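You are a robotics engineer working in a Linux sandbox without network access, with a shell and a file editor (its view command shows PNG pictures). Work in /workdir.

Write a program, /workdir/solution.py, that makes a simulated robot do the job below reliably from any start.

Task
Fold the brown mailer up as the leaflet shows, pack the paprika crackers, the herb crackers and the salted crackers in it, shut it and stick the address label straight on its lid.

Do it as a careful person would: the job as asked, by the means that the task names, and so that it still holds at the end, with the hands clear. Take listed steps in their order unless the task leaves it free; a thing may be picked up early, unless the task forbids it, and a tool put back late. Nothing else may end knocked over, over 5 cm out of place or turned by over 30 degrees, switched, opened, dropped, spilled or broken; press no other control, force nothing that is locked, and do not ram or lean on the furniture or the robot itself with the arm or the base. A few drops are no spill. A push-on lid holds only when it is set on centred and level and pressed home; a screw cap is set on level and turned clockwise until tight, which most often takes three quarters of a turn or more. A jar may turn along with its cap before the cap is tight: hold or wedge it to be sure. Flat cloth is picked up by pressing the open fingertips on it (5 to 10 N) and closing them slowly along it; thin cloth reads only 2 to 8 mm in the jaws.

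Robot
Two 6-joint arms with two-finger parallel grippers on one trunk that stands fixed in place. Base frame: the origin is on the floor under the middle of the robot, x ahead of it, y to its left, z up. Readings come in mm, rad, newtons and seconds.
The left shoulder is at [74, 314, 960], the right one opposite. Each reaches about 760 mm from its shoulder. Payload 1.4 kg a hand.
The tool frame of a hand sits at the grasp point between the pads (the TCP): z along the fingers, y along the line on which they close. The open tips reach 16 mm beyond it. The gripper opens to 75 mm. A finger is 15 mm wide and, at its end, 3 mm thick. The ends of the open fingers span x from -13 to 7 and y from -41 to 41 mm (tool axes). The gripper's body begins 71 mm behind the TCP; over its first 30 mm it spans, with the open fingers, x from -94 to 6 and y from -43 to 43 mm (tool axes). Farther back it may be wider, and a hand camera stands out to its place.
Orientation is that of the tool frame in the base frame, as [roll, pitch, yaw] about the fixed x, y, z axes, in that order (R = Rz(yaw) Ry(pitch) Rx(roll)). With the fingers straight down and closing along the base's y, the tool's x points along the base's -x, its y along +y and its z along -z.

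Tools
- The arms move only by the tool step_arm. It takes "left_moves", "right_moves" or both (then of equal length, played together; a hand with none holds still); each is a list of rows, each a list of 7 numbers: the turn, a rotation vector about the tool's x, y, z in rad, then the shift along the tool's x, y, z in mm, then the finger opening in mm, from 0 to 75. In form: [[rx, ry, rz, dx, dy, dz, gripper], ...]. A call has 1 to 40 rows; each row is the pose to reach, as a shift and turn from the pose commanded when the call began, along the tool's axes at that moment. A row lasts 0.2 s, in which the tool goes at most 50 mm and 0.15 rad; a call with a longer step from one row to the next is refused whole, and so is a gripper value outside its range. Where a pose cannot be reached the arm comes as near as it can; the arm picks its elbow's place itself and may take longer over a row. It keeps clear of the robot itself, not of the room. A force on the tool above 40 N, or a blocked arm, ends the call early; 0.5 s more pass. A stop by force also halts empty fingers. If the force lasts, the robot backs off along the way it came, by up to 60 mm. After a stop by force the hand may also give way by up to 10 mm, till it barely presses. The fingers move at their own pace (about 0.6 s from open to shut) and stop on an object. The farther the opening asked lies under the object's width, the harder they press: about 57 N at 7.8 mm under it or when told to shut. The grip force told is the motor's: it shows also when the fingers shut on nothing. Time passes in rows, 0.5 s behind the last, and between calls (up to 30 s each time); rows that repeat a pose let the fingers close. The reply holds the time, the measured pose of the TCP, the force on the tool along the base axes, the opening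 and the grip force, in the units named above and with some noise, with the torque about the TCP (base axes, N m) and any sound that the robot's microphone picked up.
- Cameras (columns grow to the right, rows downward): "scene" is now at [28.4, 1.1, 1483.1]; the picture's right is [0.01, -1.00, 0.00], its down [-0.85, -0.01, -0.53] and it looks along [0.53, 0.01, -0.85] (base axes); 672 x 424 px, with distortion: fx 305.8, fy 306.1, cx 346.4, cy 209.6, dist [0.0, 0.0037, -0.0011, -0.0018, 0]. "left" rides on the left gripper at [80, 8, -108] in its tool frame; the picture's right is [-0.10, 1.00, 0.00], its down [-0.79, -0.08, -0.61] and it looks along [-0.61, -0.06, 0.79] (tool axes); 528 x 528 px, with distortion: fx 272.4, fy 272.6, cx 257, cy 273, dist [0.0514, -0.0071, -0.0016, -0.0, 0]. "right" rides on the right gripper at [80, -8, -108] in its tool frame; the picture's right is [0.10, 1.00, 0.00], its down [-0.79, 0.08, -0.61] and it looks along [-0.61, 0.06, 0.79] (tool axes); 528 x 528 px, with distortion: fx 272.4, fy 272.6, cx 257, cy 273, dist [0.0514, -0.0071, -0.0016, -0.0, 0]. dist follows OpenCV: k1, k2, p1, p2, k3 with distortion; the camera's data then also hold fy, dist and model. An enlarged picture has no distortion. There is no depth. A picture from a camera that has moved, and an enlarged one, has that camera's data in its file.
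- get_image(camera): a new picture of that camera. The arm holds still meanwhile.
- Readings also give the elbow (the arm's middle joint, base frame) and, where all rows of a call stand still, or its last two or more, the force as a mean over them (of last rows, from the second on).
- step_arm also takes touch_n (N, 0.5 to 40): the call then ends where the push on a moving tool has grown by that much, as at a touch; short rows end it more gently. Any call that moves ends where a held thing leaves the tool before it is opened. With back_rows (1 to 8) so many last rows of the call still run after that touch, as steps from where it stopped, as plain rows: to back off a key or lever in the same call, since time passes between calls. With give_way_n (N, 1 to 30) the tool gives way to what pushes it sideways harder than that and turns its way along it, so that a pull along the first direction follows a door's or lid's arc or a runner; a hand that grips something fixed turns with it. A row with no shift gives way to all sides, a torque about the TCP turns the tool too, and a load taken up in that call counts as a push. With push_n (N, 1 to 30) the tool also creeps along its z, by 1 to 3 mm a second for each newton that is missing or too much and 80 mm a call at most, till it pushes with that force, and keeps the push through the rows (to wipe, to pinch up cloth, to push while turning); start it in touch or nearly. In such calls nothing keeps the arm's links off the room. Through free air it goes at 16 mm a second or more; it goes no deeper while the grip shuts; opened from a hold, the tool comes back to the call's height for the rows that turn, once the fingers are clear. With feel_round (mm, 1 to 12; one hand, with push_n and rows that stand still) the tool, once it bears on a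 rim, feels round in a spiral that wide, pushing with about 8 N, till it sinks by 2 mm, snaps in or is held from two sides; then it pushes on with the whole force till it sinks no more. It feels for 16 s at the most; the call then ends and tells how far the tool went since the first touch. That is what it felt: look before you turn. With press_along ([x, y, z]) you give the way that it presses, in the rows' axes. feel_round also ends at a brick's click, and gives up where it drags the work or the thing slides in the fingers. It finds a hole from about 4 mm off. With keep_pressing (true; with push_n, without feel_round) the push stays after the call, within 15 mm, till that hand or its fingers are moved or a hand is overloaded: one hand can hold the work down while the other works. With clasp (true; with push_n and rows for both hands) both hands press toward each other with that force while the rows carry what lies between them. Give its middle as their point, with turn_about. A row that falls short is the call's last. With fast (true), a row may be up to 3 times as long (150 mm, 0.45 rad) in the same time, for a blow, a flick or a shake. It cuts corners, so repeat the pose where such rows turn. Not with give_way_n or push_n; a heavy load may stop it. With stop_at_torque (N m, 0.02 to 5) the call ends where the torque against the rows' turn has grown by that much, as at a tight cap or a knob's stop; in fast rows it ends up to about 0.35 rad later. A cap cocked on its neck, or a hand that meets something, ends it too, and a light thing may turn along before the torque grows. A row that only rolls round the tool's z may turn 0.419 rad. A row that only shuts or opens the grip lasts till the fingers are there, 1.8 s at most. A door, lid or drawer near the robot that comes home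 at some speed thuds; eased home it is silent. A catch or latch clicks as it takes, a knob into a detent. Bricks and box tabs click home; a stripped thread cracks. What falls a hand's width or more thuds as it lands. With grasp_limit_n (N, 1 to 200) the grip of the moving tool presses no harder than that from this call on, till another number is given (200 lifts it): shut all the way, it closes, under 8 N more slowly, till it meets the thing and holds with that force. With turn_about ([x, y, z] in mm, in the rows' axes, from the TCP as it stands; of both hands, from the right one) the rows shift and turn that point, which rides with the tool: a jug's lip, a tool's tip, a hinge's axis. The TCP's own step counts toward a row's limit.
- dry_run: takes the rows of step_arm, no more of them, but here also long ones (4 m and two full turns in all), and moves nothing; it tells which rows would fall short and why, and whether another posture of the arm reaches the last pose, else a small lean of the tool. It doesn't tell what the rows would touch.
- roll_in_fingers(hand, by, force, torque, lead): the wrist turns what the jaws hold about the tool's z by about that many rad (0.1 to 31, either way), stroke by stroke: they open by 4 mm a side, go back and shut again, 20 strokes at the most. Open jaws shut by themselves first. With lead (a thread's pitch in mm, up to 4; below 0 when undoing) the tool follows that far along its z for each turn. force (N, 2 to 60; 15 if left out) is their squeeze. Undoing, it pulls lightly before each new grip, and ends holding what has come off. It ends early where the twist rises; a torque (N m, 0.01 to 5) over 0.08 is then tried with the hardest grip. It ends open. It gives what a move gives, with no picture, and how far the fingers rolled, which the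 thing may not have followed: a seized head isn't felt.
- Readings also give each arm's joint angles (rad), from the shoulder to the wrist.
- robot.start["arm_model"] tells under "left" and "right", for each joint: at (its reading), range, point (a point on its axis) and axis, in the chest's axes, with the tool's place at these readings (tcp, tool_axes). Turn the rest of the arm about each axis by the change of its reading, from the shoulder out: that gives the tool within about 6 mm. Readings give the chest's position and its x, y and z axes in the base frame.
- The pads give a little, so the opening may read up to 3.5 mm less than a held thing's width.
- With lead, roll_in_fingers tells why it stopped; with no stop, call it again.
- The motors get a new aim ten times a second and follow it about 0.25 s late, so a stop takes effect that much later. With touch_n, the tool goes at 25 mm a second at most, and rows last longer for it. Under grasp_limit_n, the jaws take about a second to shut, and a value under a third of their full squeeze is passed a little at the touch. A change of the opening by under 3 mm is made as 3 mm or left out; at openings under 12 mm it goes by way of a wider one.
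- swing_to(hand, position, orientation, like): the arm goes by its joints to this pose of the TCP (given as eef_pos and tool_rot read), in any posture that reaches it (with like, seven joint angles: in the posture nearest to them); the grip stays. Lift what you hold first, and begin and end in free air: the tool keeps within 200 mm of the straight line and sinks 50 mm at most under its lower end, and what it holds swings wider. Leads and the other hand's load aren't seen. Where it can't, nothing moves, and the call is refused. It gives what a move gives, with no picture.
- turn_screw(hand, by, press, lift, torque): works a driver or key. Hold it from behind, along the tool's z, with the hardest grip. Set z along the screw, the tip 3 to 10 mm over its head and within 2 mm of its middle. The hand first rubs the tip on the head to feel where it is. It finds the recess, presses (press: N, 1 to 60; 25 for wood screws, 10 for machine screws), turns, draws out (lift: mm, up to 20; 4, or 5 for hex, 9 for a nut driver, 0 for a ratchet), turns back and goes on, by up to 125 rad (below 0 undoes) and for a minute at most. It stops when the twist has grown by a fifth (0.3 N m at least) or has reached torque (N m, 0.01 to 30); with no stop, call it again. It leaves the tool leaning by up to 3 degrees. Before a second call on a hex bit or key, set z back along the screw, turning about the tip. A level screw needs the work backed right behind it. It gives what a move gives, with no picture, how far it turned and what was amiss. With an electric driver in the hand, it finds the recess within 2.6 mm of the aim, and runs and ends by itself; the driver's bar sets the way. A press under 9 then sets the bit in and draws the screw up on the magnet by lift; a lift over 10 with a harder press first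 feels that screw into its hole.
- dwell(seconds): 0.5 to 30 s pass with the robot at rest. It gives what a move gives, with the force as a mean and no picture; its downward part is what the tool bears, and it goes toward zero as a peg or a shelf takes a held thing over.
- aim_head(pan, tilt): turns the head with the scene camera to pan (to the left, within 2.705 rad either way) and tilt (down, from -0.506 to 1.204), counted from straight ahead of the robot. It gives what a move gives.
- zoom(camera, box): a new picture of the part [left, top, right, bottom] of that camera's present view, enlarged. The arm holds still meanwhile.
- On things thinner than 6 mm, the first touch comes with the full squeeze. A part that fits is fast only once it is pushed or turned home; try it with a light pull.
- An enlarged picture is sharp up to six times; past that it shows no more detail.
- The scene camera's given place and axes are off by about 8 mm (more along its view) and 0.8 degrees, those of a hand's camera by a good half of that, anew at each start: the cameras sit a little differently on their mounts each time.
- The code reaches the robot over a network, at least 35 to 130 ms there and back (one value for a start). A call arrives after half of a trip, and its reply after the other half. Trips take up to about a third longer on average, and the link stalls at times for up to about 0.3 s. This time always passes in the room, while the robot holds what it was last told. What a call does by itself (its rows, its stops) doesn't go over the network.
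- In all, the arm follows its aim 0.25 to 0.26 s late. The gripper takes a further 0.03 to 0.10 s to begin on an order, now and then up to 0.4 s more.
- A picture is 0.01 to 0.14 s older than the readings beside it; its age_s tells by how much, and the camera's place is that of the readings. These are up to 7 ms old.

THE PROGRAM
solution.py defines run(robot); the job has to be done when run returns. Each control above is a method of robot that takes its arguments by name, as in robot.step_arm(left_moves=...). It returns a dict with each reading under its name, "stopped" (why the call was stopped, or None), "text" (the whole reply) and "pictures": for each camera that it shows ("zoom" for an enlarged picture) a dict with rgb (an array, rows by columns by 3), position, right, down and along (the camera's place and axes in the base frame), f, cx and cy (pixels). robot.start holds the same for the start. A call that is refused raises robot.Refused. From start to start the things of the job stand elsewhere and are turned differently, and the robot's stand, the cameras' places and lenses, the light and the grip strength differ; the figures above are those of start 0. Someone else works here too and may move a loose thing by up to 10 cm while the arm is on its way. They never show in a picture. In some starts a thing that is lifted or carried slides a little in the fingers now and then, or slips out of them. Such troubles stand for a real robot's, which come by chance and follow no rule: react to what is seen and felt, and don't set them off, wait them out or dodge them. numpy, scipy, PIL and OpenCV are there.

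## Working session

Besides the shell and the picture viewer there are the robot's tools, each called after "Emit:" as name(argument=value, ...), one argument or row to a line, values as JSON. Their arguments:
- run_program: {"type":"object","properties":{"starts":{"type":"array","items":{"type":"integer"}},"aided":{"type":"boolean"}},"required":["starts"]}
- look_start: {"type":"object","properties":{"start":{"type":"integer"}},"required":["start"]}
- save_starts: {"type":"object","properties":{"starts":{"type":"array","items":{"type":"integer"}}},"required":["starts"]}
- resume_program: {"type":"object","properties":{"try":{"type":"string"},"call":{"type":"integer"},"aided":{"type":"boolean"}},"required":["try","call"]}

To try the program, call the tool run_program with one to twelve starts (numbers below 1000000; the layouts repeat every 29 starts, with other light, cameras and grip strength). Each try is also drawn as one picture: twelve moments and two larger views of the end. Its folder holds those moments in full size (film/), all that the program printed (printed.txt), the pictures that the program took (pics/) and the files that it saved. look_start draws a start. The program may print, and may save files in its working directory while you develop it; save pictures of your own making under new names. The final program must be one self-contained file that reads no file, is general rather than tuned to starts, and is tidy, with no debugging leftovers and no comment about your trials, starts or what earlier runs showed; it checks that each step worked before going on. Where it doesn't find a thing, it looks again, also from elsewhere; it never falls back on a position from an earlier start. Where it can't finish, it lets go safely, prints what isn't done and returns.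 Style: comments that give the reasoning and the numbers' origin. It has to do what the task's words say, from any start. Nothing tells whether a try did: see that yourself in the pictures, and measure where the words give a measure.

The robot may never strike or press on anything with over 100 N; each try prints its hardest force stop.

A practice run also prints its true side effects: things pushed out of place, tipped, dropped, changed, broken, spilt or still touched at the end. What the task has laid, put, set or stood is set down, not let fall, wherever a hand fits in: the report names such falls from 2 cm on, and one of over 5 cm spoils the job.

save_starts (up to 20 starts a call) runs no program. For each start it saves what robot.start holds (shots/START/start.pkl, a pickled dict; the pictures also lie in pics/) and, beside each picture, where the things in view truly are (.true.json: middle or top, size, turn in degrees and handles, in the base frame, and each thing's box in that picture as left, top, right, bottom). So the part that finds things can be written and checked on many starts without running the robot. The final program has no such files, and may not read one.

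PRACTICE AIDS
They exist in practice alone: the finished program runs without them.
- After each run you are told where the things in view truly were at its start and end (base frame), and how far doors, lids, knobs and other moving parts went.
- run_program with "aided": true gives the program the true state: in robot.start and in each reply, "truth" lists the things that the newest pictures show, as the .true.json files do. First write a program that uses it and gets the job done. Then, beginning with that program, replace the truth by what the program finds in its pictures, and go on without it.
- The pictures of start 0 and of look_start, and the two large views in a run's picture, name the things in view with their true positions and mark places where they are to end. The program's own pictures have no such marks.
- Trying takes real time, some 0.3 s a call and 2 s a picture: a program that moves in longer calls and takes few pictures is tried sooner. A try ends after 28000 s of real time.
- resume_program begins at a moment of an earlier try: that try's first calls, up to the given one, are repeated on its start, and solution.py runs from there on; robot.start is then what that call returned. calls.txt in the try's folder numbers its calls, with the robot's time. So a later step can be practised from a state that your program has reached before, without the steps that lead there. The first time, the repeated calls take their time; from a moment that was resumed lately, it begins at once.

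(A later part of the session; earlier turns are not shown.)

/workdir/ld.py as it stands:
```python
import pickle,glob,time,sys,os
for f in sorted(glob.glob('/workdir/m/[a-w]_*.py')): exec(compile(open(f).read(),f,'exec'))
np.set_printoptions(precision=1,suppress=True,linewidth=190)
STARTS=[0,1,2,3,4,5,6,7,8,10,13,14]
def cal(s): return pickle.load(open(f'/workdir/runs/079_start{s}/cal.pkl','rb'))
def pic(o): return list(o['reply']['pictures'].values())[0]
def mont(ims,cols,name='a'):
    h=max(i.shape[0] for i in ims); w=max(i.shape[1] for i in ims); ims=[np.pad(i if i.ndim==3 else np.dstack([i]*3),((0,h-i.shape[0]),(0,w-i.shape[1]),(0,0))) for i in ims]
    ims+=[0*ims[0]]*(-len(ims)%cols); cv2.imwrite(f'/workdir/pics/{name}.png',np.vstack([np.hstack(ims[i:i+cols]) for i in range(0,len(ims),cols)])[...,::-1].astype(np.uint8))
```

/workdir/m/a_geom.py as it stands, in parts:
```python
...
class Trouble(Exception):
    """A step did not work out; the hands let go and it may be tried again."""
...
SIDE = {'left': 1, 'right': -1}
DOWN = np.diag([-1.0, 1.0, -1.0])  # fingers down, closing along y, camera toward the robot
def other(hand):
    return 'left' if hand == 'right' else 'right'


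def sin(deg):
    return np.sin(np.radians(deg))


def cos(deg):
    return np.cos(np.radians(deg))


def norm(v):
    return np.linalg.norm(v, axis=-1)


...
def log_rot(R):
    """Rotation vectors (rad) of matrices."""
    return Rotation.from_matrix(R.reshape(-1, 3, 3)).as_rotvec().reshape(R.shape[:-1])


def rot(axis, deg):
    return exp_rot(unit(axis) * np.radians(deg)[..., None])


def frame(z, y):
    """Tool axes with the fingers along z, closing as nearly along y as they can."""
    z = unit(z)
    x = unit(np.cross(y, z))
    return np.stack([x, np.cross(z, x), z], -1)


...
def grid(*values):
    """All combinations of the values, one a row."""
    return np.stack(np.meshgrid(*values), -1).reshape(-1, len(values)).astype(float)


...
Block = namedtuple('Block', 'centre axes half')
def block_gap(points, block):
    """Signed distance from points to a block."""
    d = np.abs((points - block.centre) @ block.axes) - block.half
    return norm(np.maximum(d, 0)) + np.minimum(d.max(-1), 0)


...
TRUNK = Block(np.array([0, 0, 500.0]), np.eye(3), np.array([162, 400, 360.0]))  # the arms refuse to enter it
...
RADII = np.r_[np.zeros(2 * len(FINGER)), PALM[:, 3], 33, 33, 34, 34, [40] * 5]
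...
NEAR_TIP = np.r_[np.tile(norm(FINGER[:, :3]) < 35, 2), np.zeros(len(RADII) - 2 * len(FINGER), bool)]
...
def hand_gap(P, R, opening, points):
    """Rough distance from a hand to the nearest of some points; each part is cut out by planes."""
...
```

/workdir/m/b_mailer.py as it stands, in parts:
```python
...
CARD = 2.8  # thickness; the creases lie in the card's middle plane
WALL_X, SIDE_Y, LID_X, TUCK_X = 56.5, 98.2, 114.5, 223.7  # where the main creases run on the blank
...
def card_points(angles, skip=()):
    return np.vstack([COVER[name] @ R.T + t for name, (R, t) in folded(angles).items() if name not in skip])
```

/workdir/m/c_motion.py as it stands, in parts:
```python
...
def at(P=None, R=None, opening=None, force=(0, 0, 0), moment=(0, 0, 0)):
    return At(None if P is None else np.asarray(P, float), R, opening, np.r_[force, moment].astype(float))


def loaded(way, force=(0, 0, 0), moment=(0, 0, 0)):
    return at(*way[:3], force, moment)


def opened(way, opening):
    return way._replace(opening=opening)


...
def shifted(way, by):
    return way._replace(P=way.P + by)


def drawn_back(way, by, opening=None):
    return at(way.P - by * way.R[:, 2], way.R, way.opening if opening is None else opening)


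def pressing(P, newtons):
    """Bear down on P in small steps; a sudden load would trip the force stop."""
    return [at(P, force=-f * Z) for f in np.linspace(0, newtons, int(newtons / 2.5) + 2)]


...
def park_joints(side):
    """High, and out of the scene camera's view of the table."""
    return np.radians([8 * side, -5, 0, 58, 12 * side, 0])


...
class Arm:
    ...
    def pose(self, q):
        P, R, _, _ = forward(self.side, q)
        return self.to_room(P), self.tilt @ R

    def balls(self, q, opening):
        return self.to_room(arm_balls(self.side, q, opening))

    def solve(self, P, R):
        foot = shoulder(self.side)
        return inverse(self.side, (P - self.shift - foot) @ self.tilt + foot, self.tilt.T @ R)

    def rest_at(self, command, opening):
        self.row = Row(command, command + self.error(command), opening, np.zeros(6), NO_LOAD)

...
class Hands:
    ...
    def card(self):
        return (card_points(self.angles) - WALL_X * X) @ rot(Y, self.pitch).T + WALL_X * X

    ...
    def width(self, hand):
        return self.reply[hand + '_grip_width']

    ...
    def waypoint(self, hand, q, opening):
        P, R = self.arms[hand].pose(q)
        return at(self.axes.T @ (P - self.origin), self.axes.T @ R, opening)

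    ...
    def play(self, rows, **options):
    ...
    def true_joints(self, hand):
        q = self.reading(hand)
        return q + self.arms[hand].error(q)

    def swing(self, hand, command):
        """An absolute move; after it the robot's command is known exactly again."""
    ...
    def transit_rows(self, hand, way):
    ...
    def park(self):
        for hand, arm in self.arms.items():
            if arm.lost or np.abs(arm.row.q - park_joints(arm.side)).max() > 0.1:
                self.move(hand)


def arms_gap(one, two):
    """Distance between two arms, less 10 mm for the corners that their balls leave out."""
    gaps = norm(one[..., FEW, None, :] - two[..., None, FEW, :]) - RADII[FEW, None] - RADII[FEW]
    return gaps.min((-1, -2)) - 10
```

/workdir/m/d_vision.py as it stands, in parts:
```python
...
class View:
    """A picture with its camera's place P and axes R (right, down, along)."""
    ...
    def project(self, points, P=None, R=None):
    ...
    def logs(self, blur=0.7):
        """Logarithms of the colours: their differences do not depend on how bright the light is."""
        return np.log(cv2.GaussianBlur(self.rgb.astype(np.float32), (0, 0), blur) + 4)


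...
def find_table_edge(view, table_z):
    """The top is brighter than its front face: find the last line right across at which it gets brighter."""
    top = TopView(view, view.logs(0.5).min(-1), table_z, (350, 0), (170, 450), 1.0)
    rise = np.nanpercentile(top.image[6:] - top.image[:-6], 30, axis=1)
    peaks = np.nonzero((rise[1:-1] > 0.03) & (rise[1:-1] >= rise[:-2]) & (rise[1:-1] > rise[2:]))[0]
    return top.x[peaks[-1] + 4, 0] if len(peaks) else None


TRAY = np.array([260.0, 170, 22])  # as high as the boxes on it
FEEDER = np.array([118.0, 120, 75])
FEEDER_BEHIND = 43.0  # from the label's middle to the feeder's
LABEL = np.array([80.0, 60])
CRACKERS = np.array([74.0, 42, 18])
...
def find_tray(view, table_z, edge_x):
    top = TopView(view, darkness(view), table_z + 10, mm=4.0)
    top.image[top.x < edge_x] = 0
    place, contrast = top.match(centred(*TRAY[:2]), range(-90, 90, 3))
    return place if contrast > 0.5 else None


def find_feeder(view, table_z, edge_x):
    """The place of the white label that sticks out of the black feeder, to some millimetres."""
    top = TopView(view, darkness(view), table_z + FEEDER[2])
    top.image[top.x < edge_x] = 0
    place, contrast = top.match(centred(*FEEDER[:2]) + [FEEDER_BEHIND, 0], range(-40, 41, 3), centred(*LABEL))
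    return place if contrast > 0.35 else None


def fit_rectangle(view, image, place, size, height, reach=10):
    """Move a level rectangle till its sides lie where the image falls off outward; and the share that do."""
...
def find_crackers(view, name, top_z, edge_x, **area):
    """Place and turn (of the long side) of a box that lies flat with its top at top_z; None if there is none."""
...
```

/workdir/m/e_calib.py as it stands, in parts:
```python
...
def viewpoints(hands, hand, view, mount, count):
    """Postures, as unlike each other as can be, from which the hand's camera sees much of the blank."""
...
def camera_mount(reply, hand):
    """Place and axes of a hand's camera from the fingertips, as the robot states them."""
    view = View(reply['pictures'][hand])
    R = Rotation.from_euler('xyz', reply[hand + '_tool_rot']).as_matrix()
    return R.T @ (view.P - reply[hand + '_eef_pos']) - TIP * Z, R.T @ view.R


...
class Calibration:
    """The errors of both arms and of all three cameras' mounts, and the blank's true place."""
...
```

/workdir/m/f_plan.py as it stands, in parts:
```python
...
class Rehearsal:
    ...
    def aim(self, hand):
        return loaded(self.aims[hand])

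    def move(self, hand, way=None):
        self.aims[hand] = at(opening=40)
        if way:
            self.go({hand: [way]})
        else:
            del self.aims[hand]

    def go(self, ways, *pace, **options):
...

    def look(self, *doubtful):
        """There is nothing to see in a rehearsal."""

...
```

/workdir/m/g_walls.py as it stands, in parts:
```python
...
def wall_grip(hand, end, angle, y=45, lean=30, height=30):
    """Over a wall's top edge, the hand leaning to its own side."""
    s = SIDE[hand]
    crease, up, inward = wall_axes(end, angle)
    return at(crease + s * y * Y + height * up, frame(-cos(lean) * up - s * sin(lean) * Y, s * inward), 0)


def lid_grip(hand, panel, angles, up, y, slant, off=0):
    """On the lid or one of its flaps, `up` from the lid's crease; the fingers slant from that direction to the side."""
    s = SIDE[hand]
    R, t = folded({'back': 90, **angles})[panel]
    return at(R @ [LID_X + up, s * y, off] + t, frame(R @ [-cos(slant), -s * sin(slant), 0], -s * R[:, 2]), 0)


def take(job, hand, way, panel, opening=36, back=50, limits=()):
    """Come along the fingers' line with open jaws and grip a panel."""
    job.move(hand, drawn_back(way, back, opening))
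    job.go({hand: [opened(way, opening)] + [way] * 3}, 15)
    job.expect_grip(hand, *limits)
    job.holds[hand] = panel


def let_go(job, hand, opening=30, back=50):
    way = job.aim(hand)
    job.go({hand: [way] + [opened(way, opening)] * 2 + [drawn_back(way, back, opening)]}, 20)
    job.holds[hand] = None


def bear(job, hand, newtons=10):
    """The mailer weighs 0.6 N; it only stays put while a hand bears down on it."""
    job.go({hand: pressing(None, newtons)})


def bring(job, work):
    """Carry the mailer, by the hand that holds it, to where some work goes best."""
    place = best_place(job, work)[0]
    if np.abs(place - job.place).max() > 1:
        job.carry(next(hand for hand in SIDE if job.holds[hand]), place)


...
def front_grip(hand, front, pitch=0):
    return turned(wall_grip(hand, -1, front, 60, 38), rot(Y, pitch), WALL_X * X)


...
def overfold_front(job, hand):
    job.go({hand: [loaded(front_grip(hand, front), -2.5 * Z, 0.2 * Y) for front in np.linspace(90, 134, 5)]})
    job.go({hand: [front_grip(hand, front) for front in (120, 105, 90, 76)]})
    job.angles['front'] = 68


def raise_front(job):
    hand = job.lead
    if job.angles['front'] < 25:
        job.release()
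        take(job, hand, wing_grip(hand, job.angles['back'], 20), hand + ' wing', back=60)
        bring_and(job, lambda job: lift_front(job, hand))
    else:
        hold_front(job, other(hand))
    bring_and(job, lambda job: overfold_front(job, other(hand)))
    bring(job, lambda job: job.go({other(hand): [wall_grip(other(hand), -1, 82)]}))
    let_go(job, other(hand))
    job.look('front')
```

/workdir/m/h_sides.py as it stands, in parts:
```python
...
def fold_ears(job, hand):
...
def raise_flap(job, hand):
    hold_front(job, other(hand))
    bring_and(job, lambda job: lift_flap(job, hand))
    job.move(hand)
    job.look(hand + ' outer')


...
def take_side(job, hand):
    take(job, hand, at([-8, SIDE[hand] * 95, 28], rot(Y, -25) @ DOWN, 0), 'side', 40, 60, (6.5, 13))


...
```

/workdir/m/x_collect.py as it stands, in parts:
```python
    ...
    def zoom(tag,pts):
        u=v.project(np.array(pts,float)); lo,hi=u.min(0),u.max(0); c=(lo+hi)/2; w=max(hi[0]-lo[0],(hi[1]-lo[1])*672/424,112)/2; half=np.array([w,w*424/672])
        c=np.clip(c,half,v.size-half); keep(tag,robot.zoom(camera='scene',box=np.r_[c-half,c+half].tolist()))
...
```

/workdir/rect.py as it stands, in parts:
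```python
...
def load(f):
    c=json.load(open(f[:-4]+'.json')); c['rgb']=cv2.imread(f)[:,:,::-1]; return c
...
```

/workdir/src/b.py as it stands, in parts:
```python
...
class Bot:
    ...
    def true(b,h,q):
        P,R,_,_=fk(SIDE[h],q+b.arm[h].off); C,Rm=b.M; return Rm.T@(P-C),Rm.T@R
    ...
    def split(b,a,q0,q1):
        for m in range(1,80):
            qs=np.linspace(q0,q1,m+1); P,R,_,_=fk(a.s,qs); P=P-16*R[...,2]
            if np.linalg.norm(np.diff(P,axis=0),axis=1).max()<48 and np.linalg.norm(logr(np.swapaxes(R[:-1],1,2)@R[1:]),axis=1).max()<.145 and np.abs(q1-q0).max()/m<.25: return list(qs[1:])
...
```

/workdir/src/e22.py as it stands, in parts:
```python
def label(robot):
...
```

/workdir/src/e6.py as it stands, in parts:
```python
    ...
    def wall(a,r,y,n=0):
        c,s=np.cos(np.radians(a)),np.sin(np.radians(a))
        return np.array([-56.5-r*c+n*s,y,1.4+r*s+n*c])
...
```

```bash
cd /workdir && python3 - <<'E'
s=open('m/g_walls.py').read()
s=s.replace('''    job.go({hand: [front_grip(hand, front) for front in (120, 105, 90, 76)]})
    job.angles['front'] = 68
''','''    job.go({hand: [front_grip(hand, front) for front in (120, 105, 85)]})
    job.angles['front'] = 85
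''')
s=s.replace('''    bring(job, lambda job: job.go({other(hand): [wall_grip(other(hand), -1, 82)]}))
    let_go(job, other(hand))
    job.look('front')
''','')
open('m/g_walls.py','w').write(s)
E
cat > m/i_pack.py <<'E'
# ------------------------------------------------------------------ packing

# The boxes lie side by side, clear of the walls where the lid's wings and tuck flap go in.
# The middle one goes first, since the fingers need a free side to open in.
SLOTS = (0, -49, 49)
PACKER = 'left'  # the tray stands on the left


def box_grip(P, R):
    """For a box with the middle of its underside at P: the hand leans back, away from the upright lid."""
    return at(P + R @ [5, 0, 7], R @ rot(Y, -35) @ DOWN, 62)


def slot_grip(y):
    """At the sides the hand rolls inward a little, so that its outer finger clears the wall."""
    return opened(box_grip(np.array([4, y, CARD + 2.5 * abs(np.sign(y))]), rot(X, 7 * np.sign(y))), 0)


def set_in(job, y):
    grip = slot_grip(y)
    job.move(PACKER, shifted(grip, [-25, 0, 100]))
    job.expect_grip(PACKER, 37, 46)
    job.go({PACKER: [shifted(grip, [-20, 0, 70]), shifted(grip, 15 * Z)]}, 20)
    job.go({PACKER: [grip, at(force=-Z)]}, 5)
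    job.go({PACKER: [at(opening=47)] * 3 + [at(grip.P + [-15, 0, 60]), at(grip.P + [-40, 0, 95])]}, 20)


def best_grip(job, box):
    """The better of the two ways round to grip a box (x, y, height of its underside, turn); None if neither does."""
    P, best = job.axes.T @ (box[:3] - job.origin), (None, 8)
    for turn in (0, 180):
        grip = box_grip(P, rot(Z, box[3] + turn - job.place[2]))
        q, room = job.arms[PACKER].solve(job.origin + (grip.P + [[0, 0, 0], [0, 0, 55]]) @ job.axes.T, job.axes @ grip.R)
        score = min(150 * room.min(), 25, hand_gap(grip.P, grip.R, 50, card_points(job.angles, ['base'])) + 8,
                    block_gap(job.arms[PACKER].balls(q[0], 62), TRUNK).min() - 35) - grip.R[0, 0]
        best = max(best, (grip, score), key=lambda pair: pair[1])
    return best[0]


def pull_closer(job, box):
    """A box beyond the grip's reach is raked toward the robot; leaning forward, the arm reaches further."""
    R = rot(Z, (box[3] + 135) % 90 - 45 - job.place[2])
    depth = CRACKERS[0] if abs(cos(box[3])) > 0.7 else CRACKERS[1]
    P = job.axes.T @ (box[:3] - job.origin) + R @ [depth / 2 + 14, 0, 8]
    rake = at(P, R @ rot(Y, -42) @ DOWN, 32)
    job.move(PACKER, shifted(rake, [-15, 0, 45]))
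    job.go({PACKER: [shifted(rake, 16 * Z), rake]}, 8)
    end = shifted(rake, -R[:, 0] * np.clip(box[0] - 535, 40, 130))
    job.go({PACKER: [end, shifted(end, [12, 0, 8]), shifted(end, [12, 0, 60])]}, 12)


def pack_one(job):
    """Pack the next box; one that is out of reach waits till those in front of it are gone."""
    if any(job.holds.values()) or not job.packed:
        if not any(job.holds.values()):
            take_side(job, PACKER)
        bring(job, lambda job: (job.release(), [set_in(job, y) for y in SLOTS]))
        job.release()
    job.park()
    job.look()
    boxes = {name: job.find_box(name) for name in BOXES if name not in job.packed}
    grips = {name: best_grip(job, box) for name, box in boxes.items()}
    name = next((name for name in grips if grips[name]), None)
    if name is None:
        return pull_closer(job, min(boxes.values(), key=lambda box: box[0]))
    box, grip = boxes[name], grips[name]
    for _ in range(3):
        job.move(PACKER, shifted(grip, 55 * Z))
        seen = job.find_box_below(name, box)
        grip = seen is not None and best_grip(job, seen)
        if not grip:
            raise Trouble(f'the {name} crackers are no longer where they were')
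        box, moved = seen, norm(seen[:2] - box[:2])
        if moved < 15:
            break
    job.go({PACKER: [shifted(grip, 25 * Z), grip]}, 15)
    job.go({PACKER: [opened(grip, 0)] * 2}, grasp_limit_n=12)  # holds 25 g well and does not dent the box
    job.expect_grip(PACKER, 37, 46)
    job.go({PACKER: [at(grip.P + 60 * Z)]}, 20)
    job.arms[PACKER].burden = 45
    slot = next(y for y in SLOTS if y not in job.packed.values())
    set_in(job, slot)
    job.arms[PACKER].burden = 0
    job.packed[name] = slot
    job.park()
    job.check_packed()


# ------------------------------------------------------------------ the lid

HINGE = np.array([WALL_X, 0, CARD / 2 + LID_X - WALL_X])  # of the lid, once the back wall stands


def hold_lid(job, hand):
    job.look('lid')
    take(job, hand, lid_grip(hand, 'lid', job.angles, 42, 70, 68), 'lid', 36, 80)
    job.go({hand: [lid_grip(hand, 'lid', {}, 42, 70, 68)]})
    job.angles['lid'] = 0


def twist_flap(job, hand, flap, grip, furthest, force):
    """Grip a flap and turn it about its crease as far as the wrist goes."""
    def way(angle):
        return lid_grip(hand, flap, {flap: angle}, *grip)
    take(job, hand, way(job.angles[flap]), flap, 32, 55)
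    job.go({hand: [loaded(way(angle), force) for angle in np.linspace(job.angles[flap], furthest, 7)[1:]]}, turn=0.13)
    job.go({hand: [way(furthest * share) for share in (0.85, 0.7, 0.56)]}, turn=0.13)
    let_go(job, hand, 24, 45)
    job.angles[flap] = furthest / 2


def lid_pinch(hand, y, opening=0, push=0, lid=0):
    """Jaws round the lid from its side, the rear finger close behind it."""
    way = lid_grip(hand, 'lid', {'lid': lid}, 50, y, 74, max(0, opening / 2 - 8.5))
    return at(way.P, way.R, opening, -SIDE[hand] * push * Y)


def fold_wing(job, hand):
    """A wing has to rest beyond square to pass inside the side wall, so it is creased and then squeezed flat on the lid."""
    wing = hand + ' wing'
    if job.angles[wing] < 35:
        twist_flap(job, hand, wing, (52, 110, 72), 93, -1.5 * Z)
        job.go({hand: [drawn_back(lid_grip(hand, wing, {wing: 25}, 52, 110, 72), 60, 30), lid_pinch(hand, 145, 36)]}, 20, 0.13)
    else:
        job.move(hand, lid_pinch(hand, 150, 36))
    job.look()
    job.go({hand: [lid_pinch(hand, 140, 36), lid_pinch(hand, 112, 36, 1), lid_pinch(hand, 85, 36, 3.5),
                   lid_pinch(hand, 60, 36, 3)]}, 12)
    job.go({hand: [lid_pinch(hand, 60, 18, 1)] * 2 + [lid_pinch(hand, 60)] * 3})
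    job.expect_grip(hand, 5, 14)
    job.angles[wing], job.holds[hand] = 172, 'lid and wing'


def lid_axes(slope, tuck):
    """For a lid that slopes up toward the robot: its far crease, the lid's and the tuck flap's direction and outer normal."""
    along, out = np.array([-cos(slope), 0, sin(slope)]), np.array([sin(slope), 0, cos(slope)])
    return (HINGE + (TUCK_X - LID_X) * along, along, out,
            along * cos(tuck) - out * sin(tuck), along * sin(tuck) + out * cos(tuck))


def across_lid(hand, tilt):
    """Jaws that close along x, tilted toward the robot; leaning aside makes room for the other hand."""
    return rot(Y, -tilt) @ rot(X, -SIDE[hand] * 15) @ rot(Z, -SIDE[hand] * 90) @ DOWN


def knee(hand, slope, tuck, on_lid, on_flap, force=(0, 0, 0)):
    """Astride the tuck flap's crease: one fingertip on the lid, one on the flap, so far from the crease."""
    crease, along, out, flap, flap_out = lid_axes(slope, tuck)
    rear, fore = crease - on_lid * along + CARD / 2 * out, crease + on_flap * flap + CARD / 2 * flap_out
    span = rear - fore
    tilt = max(6, np.degrees(np.arctan2(span[2], span[0])))
    return at(fore + norm(span) / 2 * rot(Y, -tilt) @ X + SIDE[hand] * 12 * Y, across_lid(hand, tilt), norm(span), force)


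def fold_tuck(job, hand):
    """The holder lowers the lid; the other hand then bends the tuck flap well past square."""
    holder = other(hand)

    def held(way, newtons, pushed=at(Z)):
        force = -newtons * Z - pushed.load[:3] * [0.5, 0, 0.5]
        moment = np.cross(way.P - HINGE, force) + np.cross(pushed.P - HINGE, pushed.load[:3])
        return loaded(way, force, -(0.14 + moment[1] / 1000) * Y)  # 0.14 N m keeps the lid's own crease bent
    job.go({holder: [held(lid_pinch(holder, 60, lid=lid), 6) for lid in np.linspace(5, 53, 6)]})
    job.angles['lid'] = 53
    job.look('lid', 'tuck')
    slope, tuck, grip = 90 - job.angles['lid'], job.angles['tuck'], job.aim(holder)
    job.move(hand, drawn_back(knee(hand, slope, tuck, 24, 38), 45))
    job.go({hand: [drawn_back(knee(hand, slope, tuck, 24, 38), 4)]}, 15)
    ways = []
    for angle, on_lid, on_flap, lid_push, flap_push in (
            (tuck, 24, 38, 1, 0), (tuck + 8, 24, 38, 1.5, 2), (55, 24, 38, 1.5, 3), (65, 24, 38, 1.5, 3.5), (75, 24, 38, 1.5, 3.5),
            (85, 26, 38, 1.5, 3), (95, 28, 37, 2, 2.5), (105, 30, 35, 2, 2), (120, 34, 34, 3, 2)):
        _, _, out, _, flap_out = lid_axes(slope, angle)
        ways.append(knee(hand, slope, max(angle, tuck), on_lid, on_flap, -lid_push * out - flap_push * flap_out))
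    job.go({hand: ways, holder: [held(grip, 8, way) for way in ways]}, 6)
    job.go({hand: [drawn_back(ways[-1], 60, 60)], holder: [held(grip, 4)]}, 15)
    job.angles['tuck'] = 53
    job.move(hand)
    grip = lid_pinch(holder, 60, lid=20)
    job.go({holder: [lid_pinch(holder, 60, lid=38), grip]})
    job.go({holder: [opened(shifted(grip, -12 * X), 36)] * 3 + [drawn_back(shifted(grip, -12 * X), 90, 36)]}, 15)
    job.holds[holder] = None
    job.angles.update({'lid': 25, holder + ' wing': 103})


def leave_lid(job, hand):
    job.go({hand: [lid_pinch(hand, 60, 24)] * 2 + [lid_pinch(hand, 90, 30), lid_pinch(hand, 150, 30)]}, 20)
    job.holds[hand], job.angles[hand + ' wing'] = None, 103


def fold_lid_flaps(job, closer):
    """The closer holds the lid at first; the hands then take turns, each holding while it squeezes its wing."""
    second = other(closer)
    bear(job, closer, 5)
    job.look('tuck', 'left wing', 'right wing')
    if job.angles['tuck'] < 28:
        twist_flap(job, second, 'tuck', (TUCK_X - LID_X + 30, 42, 42), 74, (0, 0, 0))
    fold_wing(job, second)
    bear(job, second, 6)
    let_go(job, closer, 30, 75)
    job.look(closer + ' wing')
    fold_wing(job, closer)
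    leave_lid(job, closer)
    fold_tuck(job, closer)


def prepare_lid(job):
    job.release()
    job.go({PACKER: [at(opening=30)]}, grasp_limit_n=200)
    hold_lid(job, CLOSER)
    bring(job, lambda job: (fold_lid_flaps(job, CLOSER), close_lid(job, CLOSER)))
    fold_lid_flaps(job, CLOSER)
    job.park()
    job.look('lid', 'tuck', 'left wing', 'right wing')


def close_lid(job, hand):
    """Pushing the tuck flap toward the lid's hinge folds it without lowering the lid; so it gets behind the front wall."""
    helper, s = other(hand), SIDE[hand]
    slope, tuck = 90 - job.angles['lid'], job.angles['tuck']

    def push(slope, tuck, on_lid, on_flap, ahead, down):
        return knee(hand, slope, tuck, on_lid, on_flap, (ahead, 0, -down))

    def backstop(gap, newtons=0):
        return at([WALL_X + 7.5 + gap, s * 12, 42], rot(Y, -8) @ rot(X, s * 48) @ rot(Z, s * 90) @ DOWN, 0, -newtons * X)

    def press(slope, tilt, on_lid, opening, newtons, gap=0):
        crease, along, out, _, _ = lid_axes(slope, 0)
        P = crease - on_lid * along + (CARD / 2 + gap) * out - opening / 2 * rot(Y, -tilt) @ X + s * 12 * Y
        return at(P, across_lid(hand, tilt), opening, -newtons * out)
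    job.move(hand, drawn_back(push(slope, tuck, 24, 40, 0, 0), 40))
    job.go({hand: [drawn_back(push(slope, tuck, 24, 40, 0, 0), 4)]}, 20)
    job.go({hand: [push(slope, tuck, 24, 40, 0, 1), push(slope / 2 + 19, tuck + 8, 24, 40, 0, 2),
                   push(38, tuck + 12, 24, 40, 0, 2)]}, 8)
    job.angles.update(lid=54, tuck=tuck + 10)
    job.move(helper, backstop(25))
    job.go({helper: [backstop(2)]}, 10)
    stages = ((37, 80, 25, 39, 1, 2), (36, 92, 27, 38, 2.5, 2), (35, 102, 30, 37, 3.5, 1.5), (35, 110, 32, 36, 4.5, 1.5),
              (29, 110, 32, 34, 4.5, 2), (24, 110, 32, 30, 4.5, 2), (19, 108, 30, 25, 4, 2.5))
    job.go({hand: [push(*stage) for stage in stages], helper: [backstop(0, stage[4]) for stage in stages]}, 5)
    job.go({hand: [push(19, 108, 30, 25, 0, 2.5), press(19, 25, 28, 55, 3), press(10, 22, 25, 75, 4), press(0, 22, 22, 75, 6),
                   press(0, 22, 22, 75, 9)], helper: [backstop(0)] * 2 + [backstop(15)]}, 6)
    job.go({hand: [press(0, 22, 22, 75, 0), press(0, 22, 22, 75, 0, 70)]}, 12)
    job.angles.update(lid=90, tuck=89)


def shut(job):
    job.release()
    close_lid(job, CLOSER)
    job.park()
    job.look('lid', 'tuck', 'left wing', 'right wing')


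# ------------------------------------------------------------------ the label

CLOSER = LABELLER = 'right'  # the feeder stands on the right
LABEL_SPOT = np.array([2, -20, HINGE[2] + CARD / 2])  # as on the leaflet, beside the print on the lid
BITE = 25.0  # the fingertips grip this far in front of the label's middle, on the part that overhangs the feeder


def label_grip(middle, axes, tilt):
    return at(middle - BITE * axes[:, 0], axes @ rot(Y, tilt) @ frame(X, Z), 0)


def peel_label(job):
    hand, arm = LABELLER, job.arms[LABELLER]
    for _ in range(3):
        place = job.find_label()
        middle = job.axes.T @ [*(place - job.place)[:2], FEEDER[2]]
        grips = [label_grip(middle, rot(Z, place[2] - job.place[2]), tilt) for tilt in (30, 40, 50, 60)]
        # A flat grip bends the label least, but near the shoulder only a steep one can be reached.
        grip = max(grips, key=lambda way: min(0.15, arm.solve(job.origin + job.axes @ drawn_back(way, 45).P,
                                                              job.axes @ way.R)[1]))
        job.move(hand, drawn_back(grip, 45, 44))
        if norm(job.find_label()[:2] - place[:2]) < 3:
            break
    job.go({hand: [opened(grip, 44)] + [grip] * 3}, 10)
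    job.holds[hand] = 'label'
    job.go({hand: [shifted(grip, [-3, 0, 12]), shifted(grip, [-5, 0, 30])]}, 5)
    job.go({hand: [shifted(grip, [-5, 0, 90])]}, 15)


def stick_label(job):
    """The label's far end touches first; the other hand holds it down while the sticky jaws come away."""
    hand, helper = LABELLER, other(LABELLER)
    grip = label_grip(LABEL_SPOT, np.eye(3), 30)
    finger = at(LABEL_SPOT + [21, 14, 0], rot(X, -50) @ rot(Y, -5) @ rot(Z, -90) @ DOWN, 0)
    job.move(hand, shifted(grip, [5, 0, 75]))
    job.go({hand: [shifted(grip, [8, 0, 36])]}, 8)
    job.go({hand: [shifted(grip, [4, 0, 20]), shifted(grip, [1, 0, 6])]}, 4)
    job.move(helper, shifted(finger, [0, 20, 50]))
    job.go({helper: [shifted(finger, 10 * Z)]}, 15)
    job.go({helper: pressing(finger.P, 9)}, 3)
    job.go({hand: [at(opening=8)] * 2 + [at(grip.P + [-10, 0, 8]), at(grip.P + [-35, 0, 12])]}, 4)
    job.holds[hand] = None
    job.go({hand: [at(grip.P + [-55, -20, 50])], helper: [finger, shifted(finger, 12 * Z)]}, 15)
    job.move(hand)


def press_label(job):
    hand, R = other(LABELLER), rot(X, -20) @ rot(Y, -10) @ DOWN
    job.move(hand, at(LABEL_SPOT + [32, 0, 25], R, 0))
    for x in (32, 16, 0, -16, -32):  # from the end that sticks already
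        P = LABEL_SPOT + x * X
        job.go({hand: [at(P + 12 * Z), at(P + 4 * Z)] + pressing(P, 7) + [at(P), at(P + 12 * Z)]}, 12)


def put_label_on(job):
    if job.holds[LABELLER] != 'label':
        job.park()
        job.look()
        peel_label(job)
    job.arms[LABELLER].burden = 70
    stick_label(job)
    job.arms[LABELLER].burden = 0
    job.labelled = True
    press_label(job)


E
cat > m/k_job.py <<'E'
# ------------------------------------------------------------------ the job

BOXES = ('paprika', 'herb', 'salted')
EAR_IN = 58.0  # an ear that rests this far in is swept the rest of the way by its side wall
HEAD_TILT = 1.03  # rad; shows the table from its edge to the leaflet


class Job(Hands):
    """The hands, and what the cameras have told about the room and the mailer."""

    def __init__(self, robot):
        super().__init__(robot)
        self.scene = None  # the scene camera's whole picture, as last taken
        self.scene_shift, self.scene_turn, self.eyes = np.zeros(3), np.eye(3), None  # calibrated
        self.lead = 'left'
        self.clicked, self.packed, self.labelled = dict.fromkeys(SIDE, False), {}, False

    def corrected(self, picture):
        view = View(picture)
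        view.P, view.R = view.P + self.scene_shift, self.scene_turn @ view.R
        return view

    def overview(self):
        self.scene = self.corrected(self.robot.get_image(camera='scene')['pictures']['scene'])
        return self.scene

    def zoom_on(self, points, margin=0):
        """An enlarged scene picture that shows these points of the room."""
        pixels = self.scene.project(np.vstack([points + shift for shift in grid((-margin, margin), (-margin, margin), 0)]))
        size = self.scene.size
        half = size * np.clip((np.ptp(pixels, axis=0) / size).max(), 1 / 6, 1) / 2  # beyond six times there is no more detail
        middle = np.clip((pixels.min(0) + pixels.max(0)) / 2, half, size - half)
        return self.corrected(self.robot.zoom(camera='scene', box=np.r_[middle - half, middle + half].tolist())['pictures']['zoom'])

    def find_blank(self):
        for pan in (0, 0.35, -0.35):
            self.robot.aim_head(pan=pan, tilt=HEAD_TILT)
            place = find_blank(self.overview(), self.table_z)
            if place is not None:
                return place
        raise Trouble('the flat mailer is not to be seen')

    def survey(self):
        """Find everything, and calibrate the arms and cameras on the blank."""
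        for hand in sorted(SIDE, key=lambda hand: -SIDE[hand] * self.reply[hand + '_eef_pos'][1]):
            self.swing(hand, park_joints(SIDE[hand]))
        self.scene_shift, self.scene_turn = np.zeros(3), np.eye(3)
        self.place = self.find_blank()
        self.find_things()
        before = self.zoom_on(self.card() @ self.axes.T + self.origin, 35)
        mounts = {hand: camera_mount(self.robot.start, hand) for hand in SIDE}
        shots, drags = {hand: [] for hand in SIDE}, {hand: [] for hand in SIDE}
        for hand in SIDE:
            for q in viewpoints(self, hand, View(self.robot.start['pictures'][hand]), mounts[hand], 11):
                rows = self.transit_rows(hand, self.waypoint(hand, q, 75))
                self.play({hand: rows + rows[-1:]})
                shots[hand].append(View(self.robot.get_image(camera=hand)['pictures'][hand]))
                drags[hand].append(rows[-1].drag)
            self.move(hand)
        if norm(find_blank(self.overview(), self.table_z) - self.place) > 8:
            raise Trouble('the blank was moved during the calibration')
        fit = Calibration(self.place, mounts, before, shots, {hand: np.array(drags[hand]) for hand in SIDE})
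        if not fit.solve():
            raise Trouble('the calibration does not fit')
        self.scene_shift, self.scene_turn, self.place, self.table_z = fit.room(fit.x)
        self.eyes = {hand: fit.arm(hand, fit.x)[4:] for hand in SIDE}
        for hand, arm in self.arms.items():
            arm.offset, arm.sag, arm.shift, arm.tilt = fit.arm(hand, fit.x)[:4]
            arm.rest_at(arm.row.command, arm.row.opening)
        self.overview()
        self.find_things()

    def find_things(self):
        """The table's edge, and the obstacles on it. The leaflet stands at least 50 mm behind the blank."""
        self.edge_x = find_table_edge(self.scene, self.table_z)
        if self.edge_x is None:
            raise Trouble("the table's edge is not to be seen")
        behind = (self.card() @ self.axes.T + self.origin)[:, 0].max() + 45
        self.things['leaflet'] = Block(np.array([behind + 100, self.place[1], self.table_z + 150]), np.eye(3),
                                       np.array([100, 240, 150]))
        self.locate_tray()
        self.locate_feeder(find_feeder(self.scene, self.table_z, self.edge_x))

    def locate_tray(self):
        place = find_tray(self.scene, self.table_z, self.edge_x)
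        if place is not None:
            self.things['tray'] = Block(np.array([*place[:2], self.table_z + TRAY[2] / 2]), rot(Z, place[2]), TRAY / 2)

    def locate_feeder(self, label):
        if label is not None:
            axes, length = rot(Z, label[2]), LABEL[0] / 2 + FEEDER_BEHIND + FEEDER[0] / 2
            centre = np.array([*label[:2], self.table_z + FEEDER[2] / 2]) + axes[:, 0] * (length - LABEL[0]) / 2
            self.things['feeder'] = Block(centre, axes, np.array([length, *FEEDER[1:]]) / 2)

    def look(self, *doubtful):
        """Update the mailer's place and folds; the doubtful folds are searched over their whole range."""
        raise NotImplementedError

    def look_afresh(self):
        """With both hands parked: the mailer may be anywhere."""
        self.look(*self.angles)

    def expect_unmoved(self):
        place = self.place
        self.look()
        if np.abs(self.place - place).max() > 6:
            raise Trouble('the mailer has been moved')

    def expect_grip(self, hand, low=1.3, high=4.5):
        if not low < self.width(hand) < high:
            raise Trouble(f'the {hand} hand has not got what it should hold')

    def rolled(self, hand):
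        return self.clicked[hand] and self.angles[hand + ' outer'] > 80

    def find_box(self, name):
        """x, y, height of the underside and turn of a cracker box: on the tray, else anywhere on the table."""
        tray = self.things.get('tray')
        areas = [(tray.centre[:2], (170, 170))] if tray else []
        areas += [((self.edge_x + x, y), (150, 170)) for x in (120, 360) for y in (300, 60, 540, -180)]
        for middle, half in areas:
            view = self.zoom_on(np.r_[middle, self.table_z][None], max(half))
            place = find_crackers(view, name, self.table_z + TRAY[2], self.edge_x, middle=middle, half=half)
            if place is not None:
                on_tray = tray and block_gap(np.r_[place[:2], tray.centre[2]], tray) < 0
                return np.array([*place[:2], self.table_z + (TRAY[2] - CRACKERS[2] if on_tray else 0), place[2]])
        raise Trouble(f'the {name} crackers are not to be seen')

    def hand_view(self, hand):
        view = View(self.robot.get_image(camera=hand)['pictures'][hand])
        P, R = self.arms[hand].pose(self.true_joints(hand))
        view.P, view.R = P + R @ self.eyes[hand][0], R @ self.eyes[hand][1]
        return view

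    def find_box_below(self, name, box):
        """The box again, from the hand that hovers over it."""
        place = find_crackers(self.hand_view(PACKER), name, box[2] + CRACKERS[2], self.edge_x, middle=box, half=(80, 80))
        return None if place is None else np.array([*place[:2], box[2], place[2]])

    def check_packed(self):
        self.look()

    def find_label(self):
        rough = find_feeder(self.overview(), self.table_z, self.edge_x)
        if rough is not None:
            height = self.table_z + FEEDER[2]
            view = self.zoom_on(np.r_[rough[:2], height][None], 70)
            place, share = fit_rectangle(view, view.logs().mean(-1), rough, LABEL, height)
            if share > 0.6:
                self.locate_feeder(place)
                return place
        raise Trouble('the label is not to be seen')

    def release(self):
        for hand in SIDE:
            if self.holds[hand]:
                let_go(self, hand, 40, 70)
                self.move(hand)

    def recover(self):
        """Let go of the card, back both hands off along their fingers, park them and look at what there is."""
        for hand, arm in self.arms.items():
            if arm.burden or np.abs(arm.row.q - park_joints(arm.side)).max() < 0.1:
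                continue
            try:
                let_go(self, hand, min(75, max(arm.row.opening, self.width(hand) + 24)), 60)
            except Trouble:
                self.holds[hand] = None
        self.pitch = 0
        self.park()
        self.look_afresh()

    def next_step(self):
        """The first step of the leaflet that is not done: its name and the work."""
        a, loose = self.angles, [hand for hand in SIDE if not self.rolled(hand)]
        steps = [('survey the table', self.eyes, Job.survey),
                 ('raise the back wall', self.eyes and a['back'] > 50, raise_back),
                 ('raise the front wall', a['front'] > 50, raise_front)]
        steps += [(f'fold the {hand} ears in', hand not in loose or min(a[hand + ' front ear'], a[hand + ' back ear']) > EAR_IN,
                   lambda job, hand=hand: fold_ears(job, hand)) for hand in (self.lead, other(self.lead))]
        steps += [(f'raise the {hand} side', a[hand + ' outer'] > 22, lambda job, hand=hand: raise_flap(job, hand)) for hand in SIDE]
        steps += [('roll the first side wall over', len(loose) < 2, roll_side), ('roll the second side wall over', not loose, roll_side)]
        steps += [(f'pack cracker box {k + 1}', len(self.packed) > k, pack_one) for k in range(len(BOXES))]
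        steps += [("fold the lid's flaps", a['lid'] > 80 or (min(a['left wing'], a['right wing']) > 82 and a['tuck'] > 42), prepare_lid),
                  ('shut the lid', a['lid'] > 80, shut), ('stick the label on', self.labelled, put_label_on)]
        return [(name, work) for name, done, work in steps if not done]


def work_through(job, tries=4):
    tried = {}
    while job.next_step():
        name, work = job.next_step()[0]
        tried[name] = tried.get(name, 0) + 1
        if tried[name] > tries:
            break
        try:
            work(job)
        except Trouble as trouble:
            print(f'{name}: {trouble}')
            try:
                job.recover()
            except Trouble as trouble:
                print(f'backing off: {trouble}')
    job.release()
    job.park()


def run(robot):
    job = Job(robot)
    work_through(job)
    undone = [name for name, _ in job.next_step()]
    print('Not done: ' + ', '.join(undone) if undone else 'The mailer is packed, shut and labelled.')
E
python3 - <<'E'
s=open('/workdir/m/f_plan.py').read()
s=s.replace('''    def look(self, *doubtful):''','''    def release(self):
        self.aims, self.holds = {}, dict.fromkeys(SIDE)

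    def look(self, *doubtful):''')
open('/workdir/m/f_plan.py','w').write(s)
E
cat > fake.py <<'E'
exec(open('ld.py').read())
import json,traceback
EDGE=dict(zip(range(15),[335,285,335,285,285,285,335,285,235,335,235,285,285,335,335]))
LAB=[(492,-350,-90),(424,-404,-94),(420,-218,-96),(426,-414,-91),(426,-313,-87),(442,-450,-90),(455,-264,-96),(401,-464,-95),(392,-450,-90),(443,-384,-73),(378,-371,-82),(411,-412,-89),(386,-326,-77),(481,-458,-88),(422,-237,-91)]
BL=[(451,-2,13),(408,-48,-3),(477,116,8),(434,-57,4),(426,41,-11),(450,-120,0),(477,101,15),(409,-101,22),(393,-52,4),(451,20,-8),(350,-6,4),(387,-7,13),(426,37,7),(455,-81,-6),(468,118,5)]
class R0:
    Refused=KeyError
    def __init__(s,k): s.start=pickle.load(open(f'shots/{k}/start.pkl','rb'))
_cheap=cheapest
class Fake(Job):
    def setup(s,k):
        T=json.load(open(glob.glob(f'shots/{k}/pics/*scene*.true.json')[0])); T=T if isinstance(T,list) else T.get('things',T)
        s.bx={t['name'].split()[0]:np.array([*t['centre'][:2],744,t['yaw']]) for t in T if 'crackers' in t['name']}
        s.place=np.array(BL[k],float); s.edge_x=EDGE[k]; s.lab=np.array(LAB[k])+[0,0,90.]; s.eyes=True; s.t=0; s.out=[]; s.mm=0
        d=s.bx['salted']-s.bx['paprika']; s.things['tray']=Block(np.r_[s.bx['herb'][:2],751],rot(Z,np.degrees(np.arctan2(d[1],d[0]))),TRAY/2); s.locate_feeder(s.lab)
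        s.things['leaflet']=Block(np.array([(s.card()@s.axes.T+s.origin)[:,0].max()+145,s.place[1],890]),np.eye(3),np.array([100,240,150]))
        for h,a in s.arms.items(): a.rest_at(park_joints(a.side),75)
    def look(s,*d): s.t+=.7
    def expect_grip(s,*a): s.heard+='click'
    def find_box(s,n): return s.bx[n]
    def find_box_below(s,n,b): return b
    def find_label(s): return s.lab
    def carry(s,*a): super().carry(*a); s.out.append('->(%d,%d,%d)'%tuple(s.place))
    def joints_for(s,h,w):
        try: q=super().joints_for(h,w)
        except Trouble: s.note('REACH',0); return s.arms[h].row.q
        e=np.degrees(norm(log_rot(s.arms[h].pose(q)[1]@(s.axes@w.R).T)))
        if e>3: s.note('limit',-e)
        return q
    def note(s,what,v):
        f=[x.name for x in traceback.extract_stack() if x.filename[-10:] in('g_walls.py','h_sides.py','/i_pack.py') and x.name not in('take','let_go','bring','bring_and','<lambda>','bear','work')]
        k=what+'@'+(f[-1] if f else '?'); s.worst[k]=min(s.worst.get(k,99),v)
    def send(s,rows,opt):
        s.heard+='click'; n=len(next(iter(rows.values()))); s.t+=.2*n+.6; B={}
        for h,a in s.arms.items():
            r=rows.get(h,[a.row]*n); B[h]=a.balls(np.array([x.q for x in r]),[x.opening for x in r]); a.row=r[-1]
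            if h in rows:
                for k,bl in dict(s.things,trunk=TRUNK).items():
                    g=(block_gap(B[h],bl)-RADII).min()
                    if g<(15 if k=='trunk' else 4) and not (k=='tray' and len(s.clicked)==sum(s.clicked.values())) : s.note(k,g)
                g=(np.where(NEAR_TIP,99,block_gap(B[h],Block(np.array([s.edge_x+400,0,700]),np.eye(3),np.array([400,900,40]))))-RADII).min()
                if g<3: s.note('table',g)
        g=arms_gap(B['left'],B['right']).min()
        if g<3: s.note('arms',g)
_pull=pull_closer
def pull_closer(job,box): _pull(job,box); box[0]-=np.clip(box[0]-535,40,130)-14; job.out.append('PULL')
def cheapest(job,r,p):
    x=_cheap(job,r,p); job.cost=x[1]; return x
_bp=best_place
def best_place(job,work,places=None):
    x=_bp(job,work,places)
    if x[1]>60: job.out.append('cost%d'%x[1])
    return x
for k in (range(15) if len(sys.argv)<2 else map(int,sys.argv[1:])):
    j=Fake(R0(k)); j.setup(k); print('== layout',k,BL[k],'edge',EDGE[k],'label',LAB[k]); c0=time.process_time()
    for it in range(22):
        if not j.next_step(): break
        name,work=j.next_step()[0]; j.worst={}; j.out=[]; t=j.t; c=time.process_time(); work(j)
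        print('  %-12s %3ds+%2d'%(' '.join(w[:5] for w in name.split() if w!='the')[:16],j.t-t,time.process_time()-c),*j.out,*['%s=%d'%x for x in j.worst.items()])
    print('  total %d s + cpu %d'%(j.t,time.process_time()-c0))
E
python3 fake.py 5 14
```

```text
== layout 5 (450, -120, 0) edge 285 label (442, -450, -90)
  raise back wall  58s+ 2 cost275 ->(480,-124,20)
  raise front wall  24s+ 1 cost68 ->(370,-134,5) ->(380,-144,-10)
  fold left ears i  31s+ 4 ->(390,-154,5)
  fold right ears   43s+ 4 ->(390,-144,5) cost132 ->(360,-134,0)
  raise left side  31s+ 3 ->(380,-224,-20)
  raise right side  28s+ 2
  roll first side   53s+ 3 cost269 cost158 ->(380,-104,-10)
  roll secon side   39s+ 2
  pack crack box 1  26s+ 3
  pack crack box 2  19s+ 2
  pack crack box 3  18s+ 1
  fold lid's flaps  94s+ 4 ->(440,-14,0)
  shut lid      27s+ 0
  stick label on  48s+ 2 feeder@peel_label=-3 limit@stick_label=-3
  total 545 s + cpu 38
== layout 14 (468, 118, 5) edge 335 label (422, -237, -91)
  raise back wall  59s+ 1 cost95 ->(480,78,-20) limit@push_out=-3
  raise front wall  24s+ 1 ->(420,98,-10) ->(410,88,10)
  fold right ears   30s+ 4 ->(420,88,0)
  fold left ears i  44s+ 5 ->(490,38,35)
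  raise left side  17s+ 0 ->(490,58,30)
  raise right side  32s+ 2 ->(440,188,20)
  roll first side   52s+ 2 cost257 ->(430,128,20)
  roll secon side   40s+ 1
  pack crack box 1  26s+ 2
  pack crack box 2  19s+ 1
  pack crack box 3   8s+ 0 PULL
  pack crack box 3  22s+ 2
  fold lid's flaps  99s+ 5 cost987 ->(420,-2,0) limit@hold_lid=-8 feeder@prepare_lid=-14 feeder@fold_lid_flaps=-14 feeder@twist_flap=-14 feeder@fold_wing=-21 feeder@leave_lid=-21
  shut lid      27s+ 0
  stick label on  47s+ 2 feeder@peel_label=-1 limit@stick_label=-5
  total 552 s + cpu 34
```

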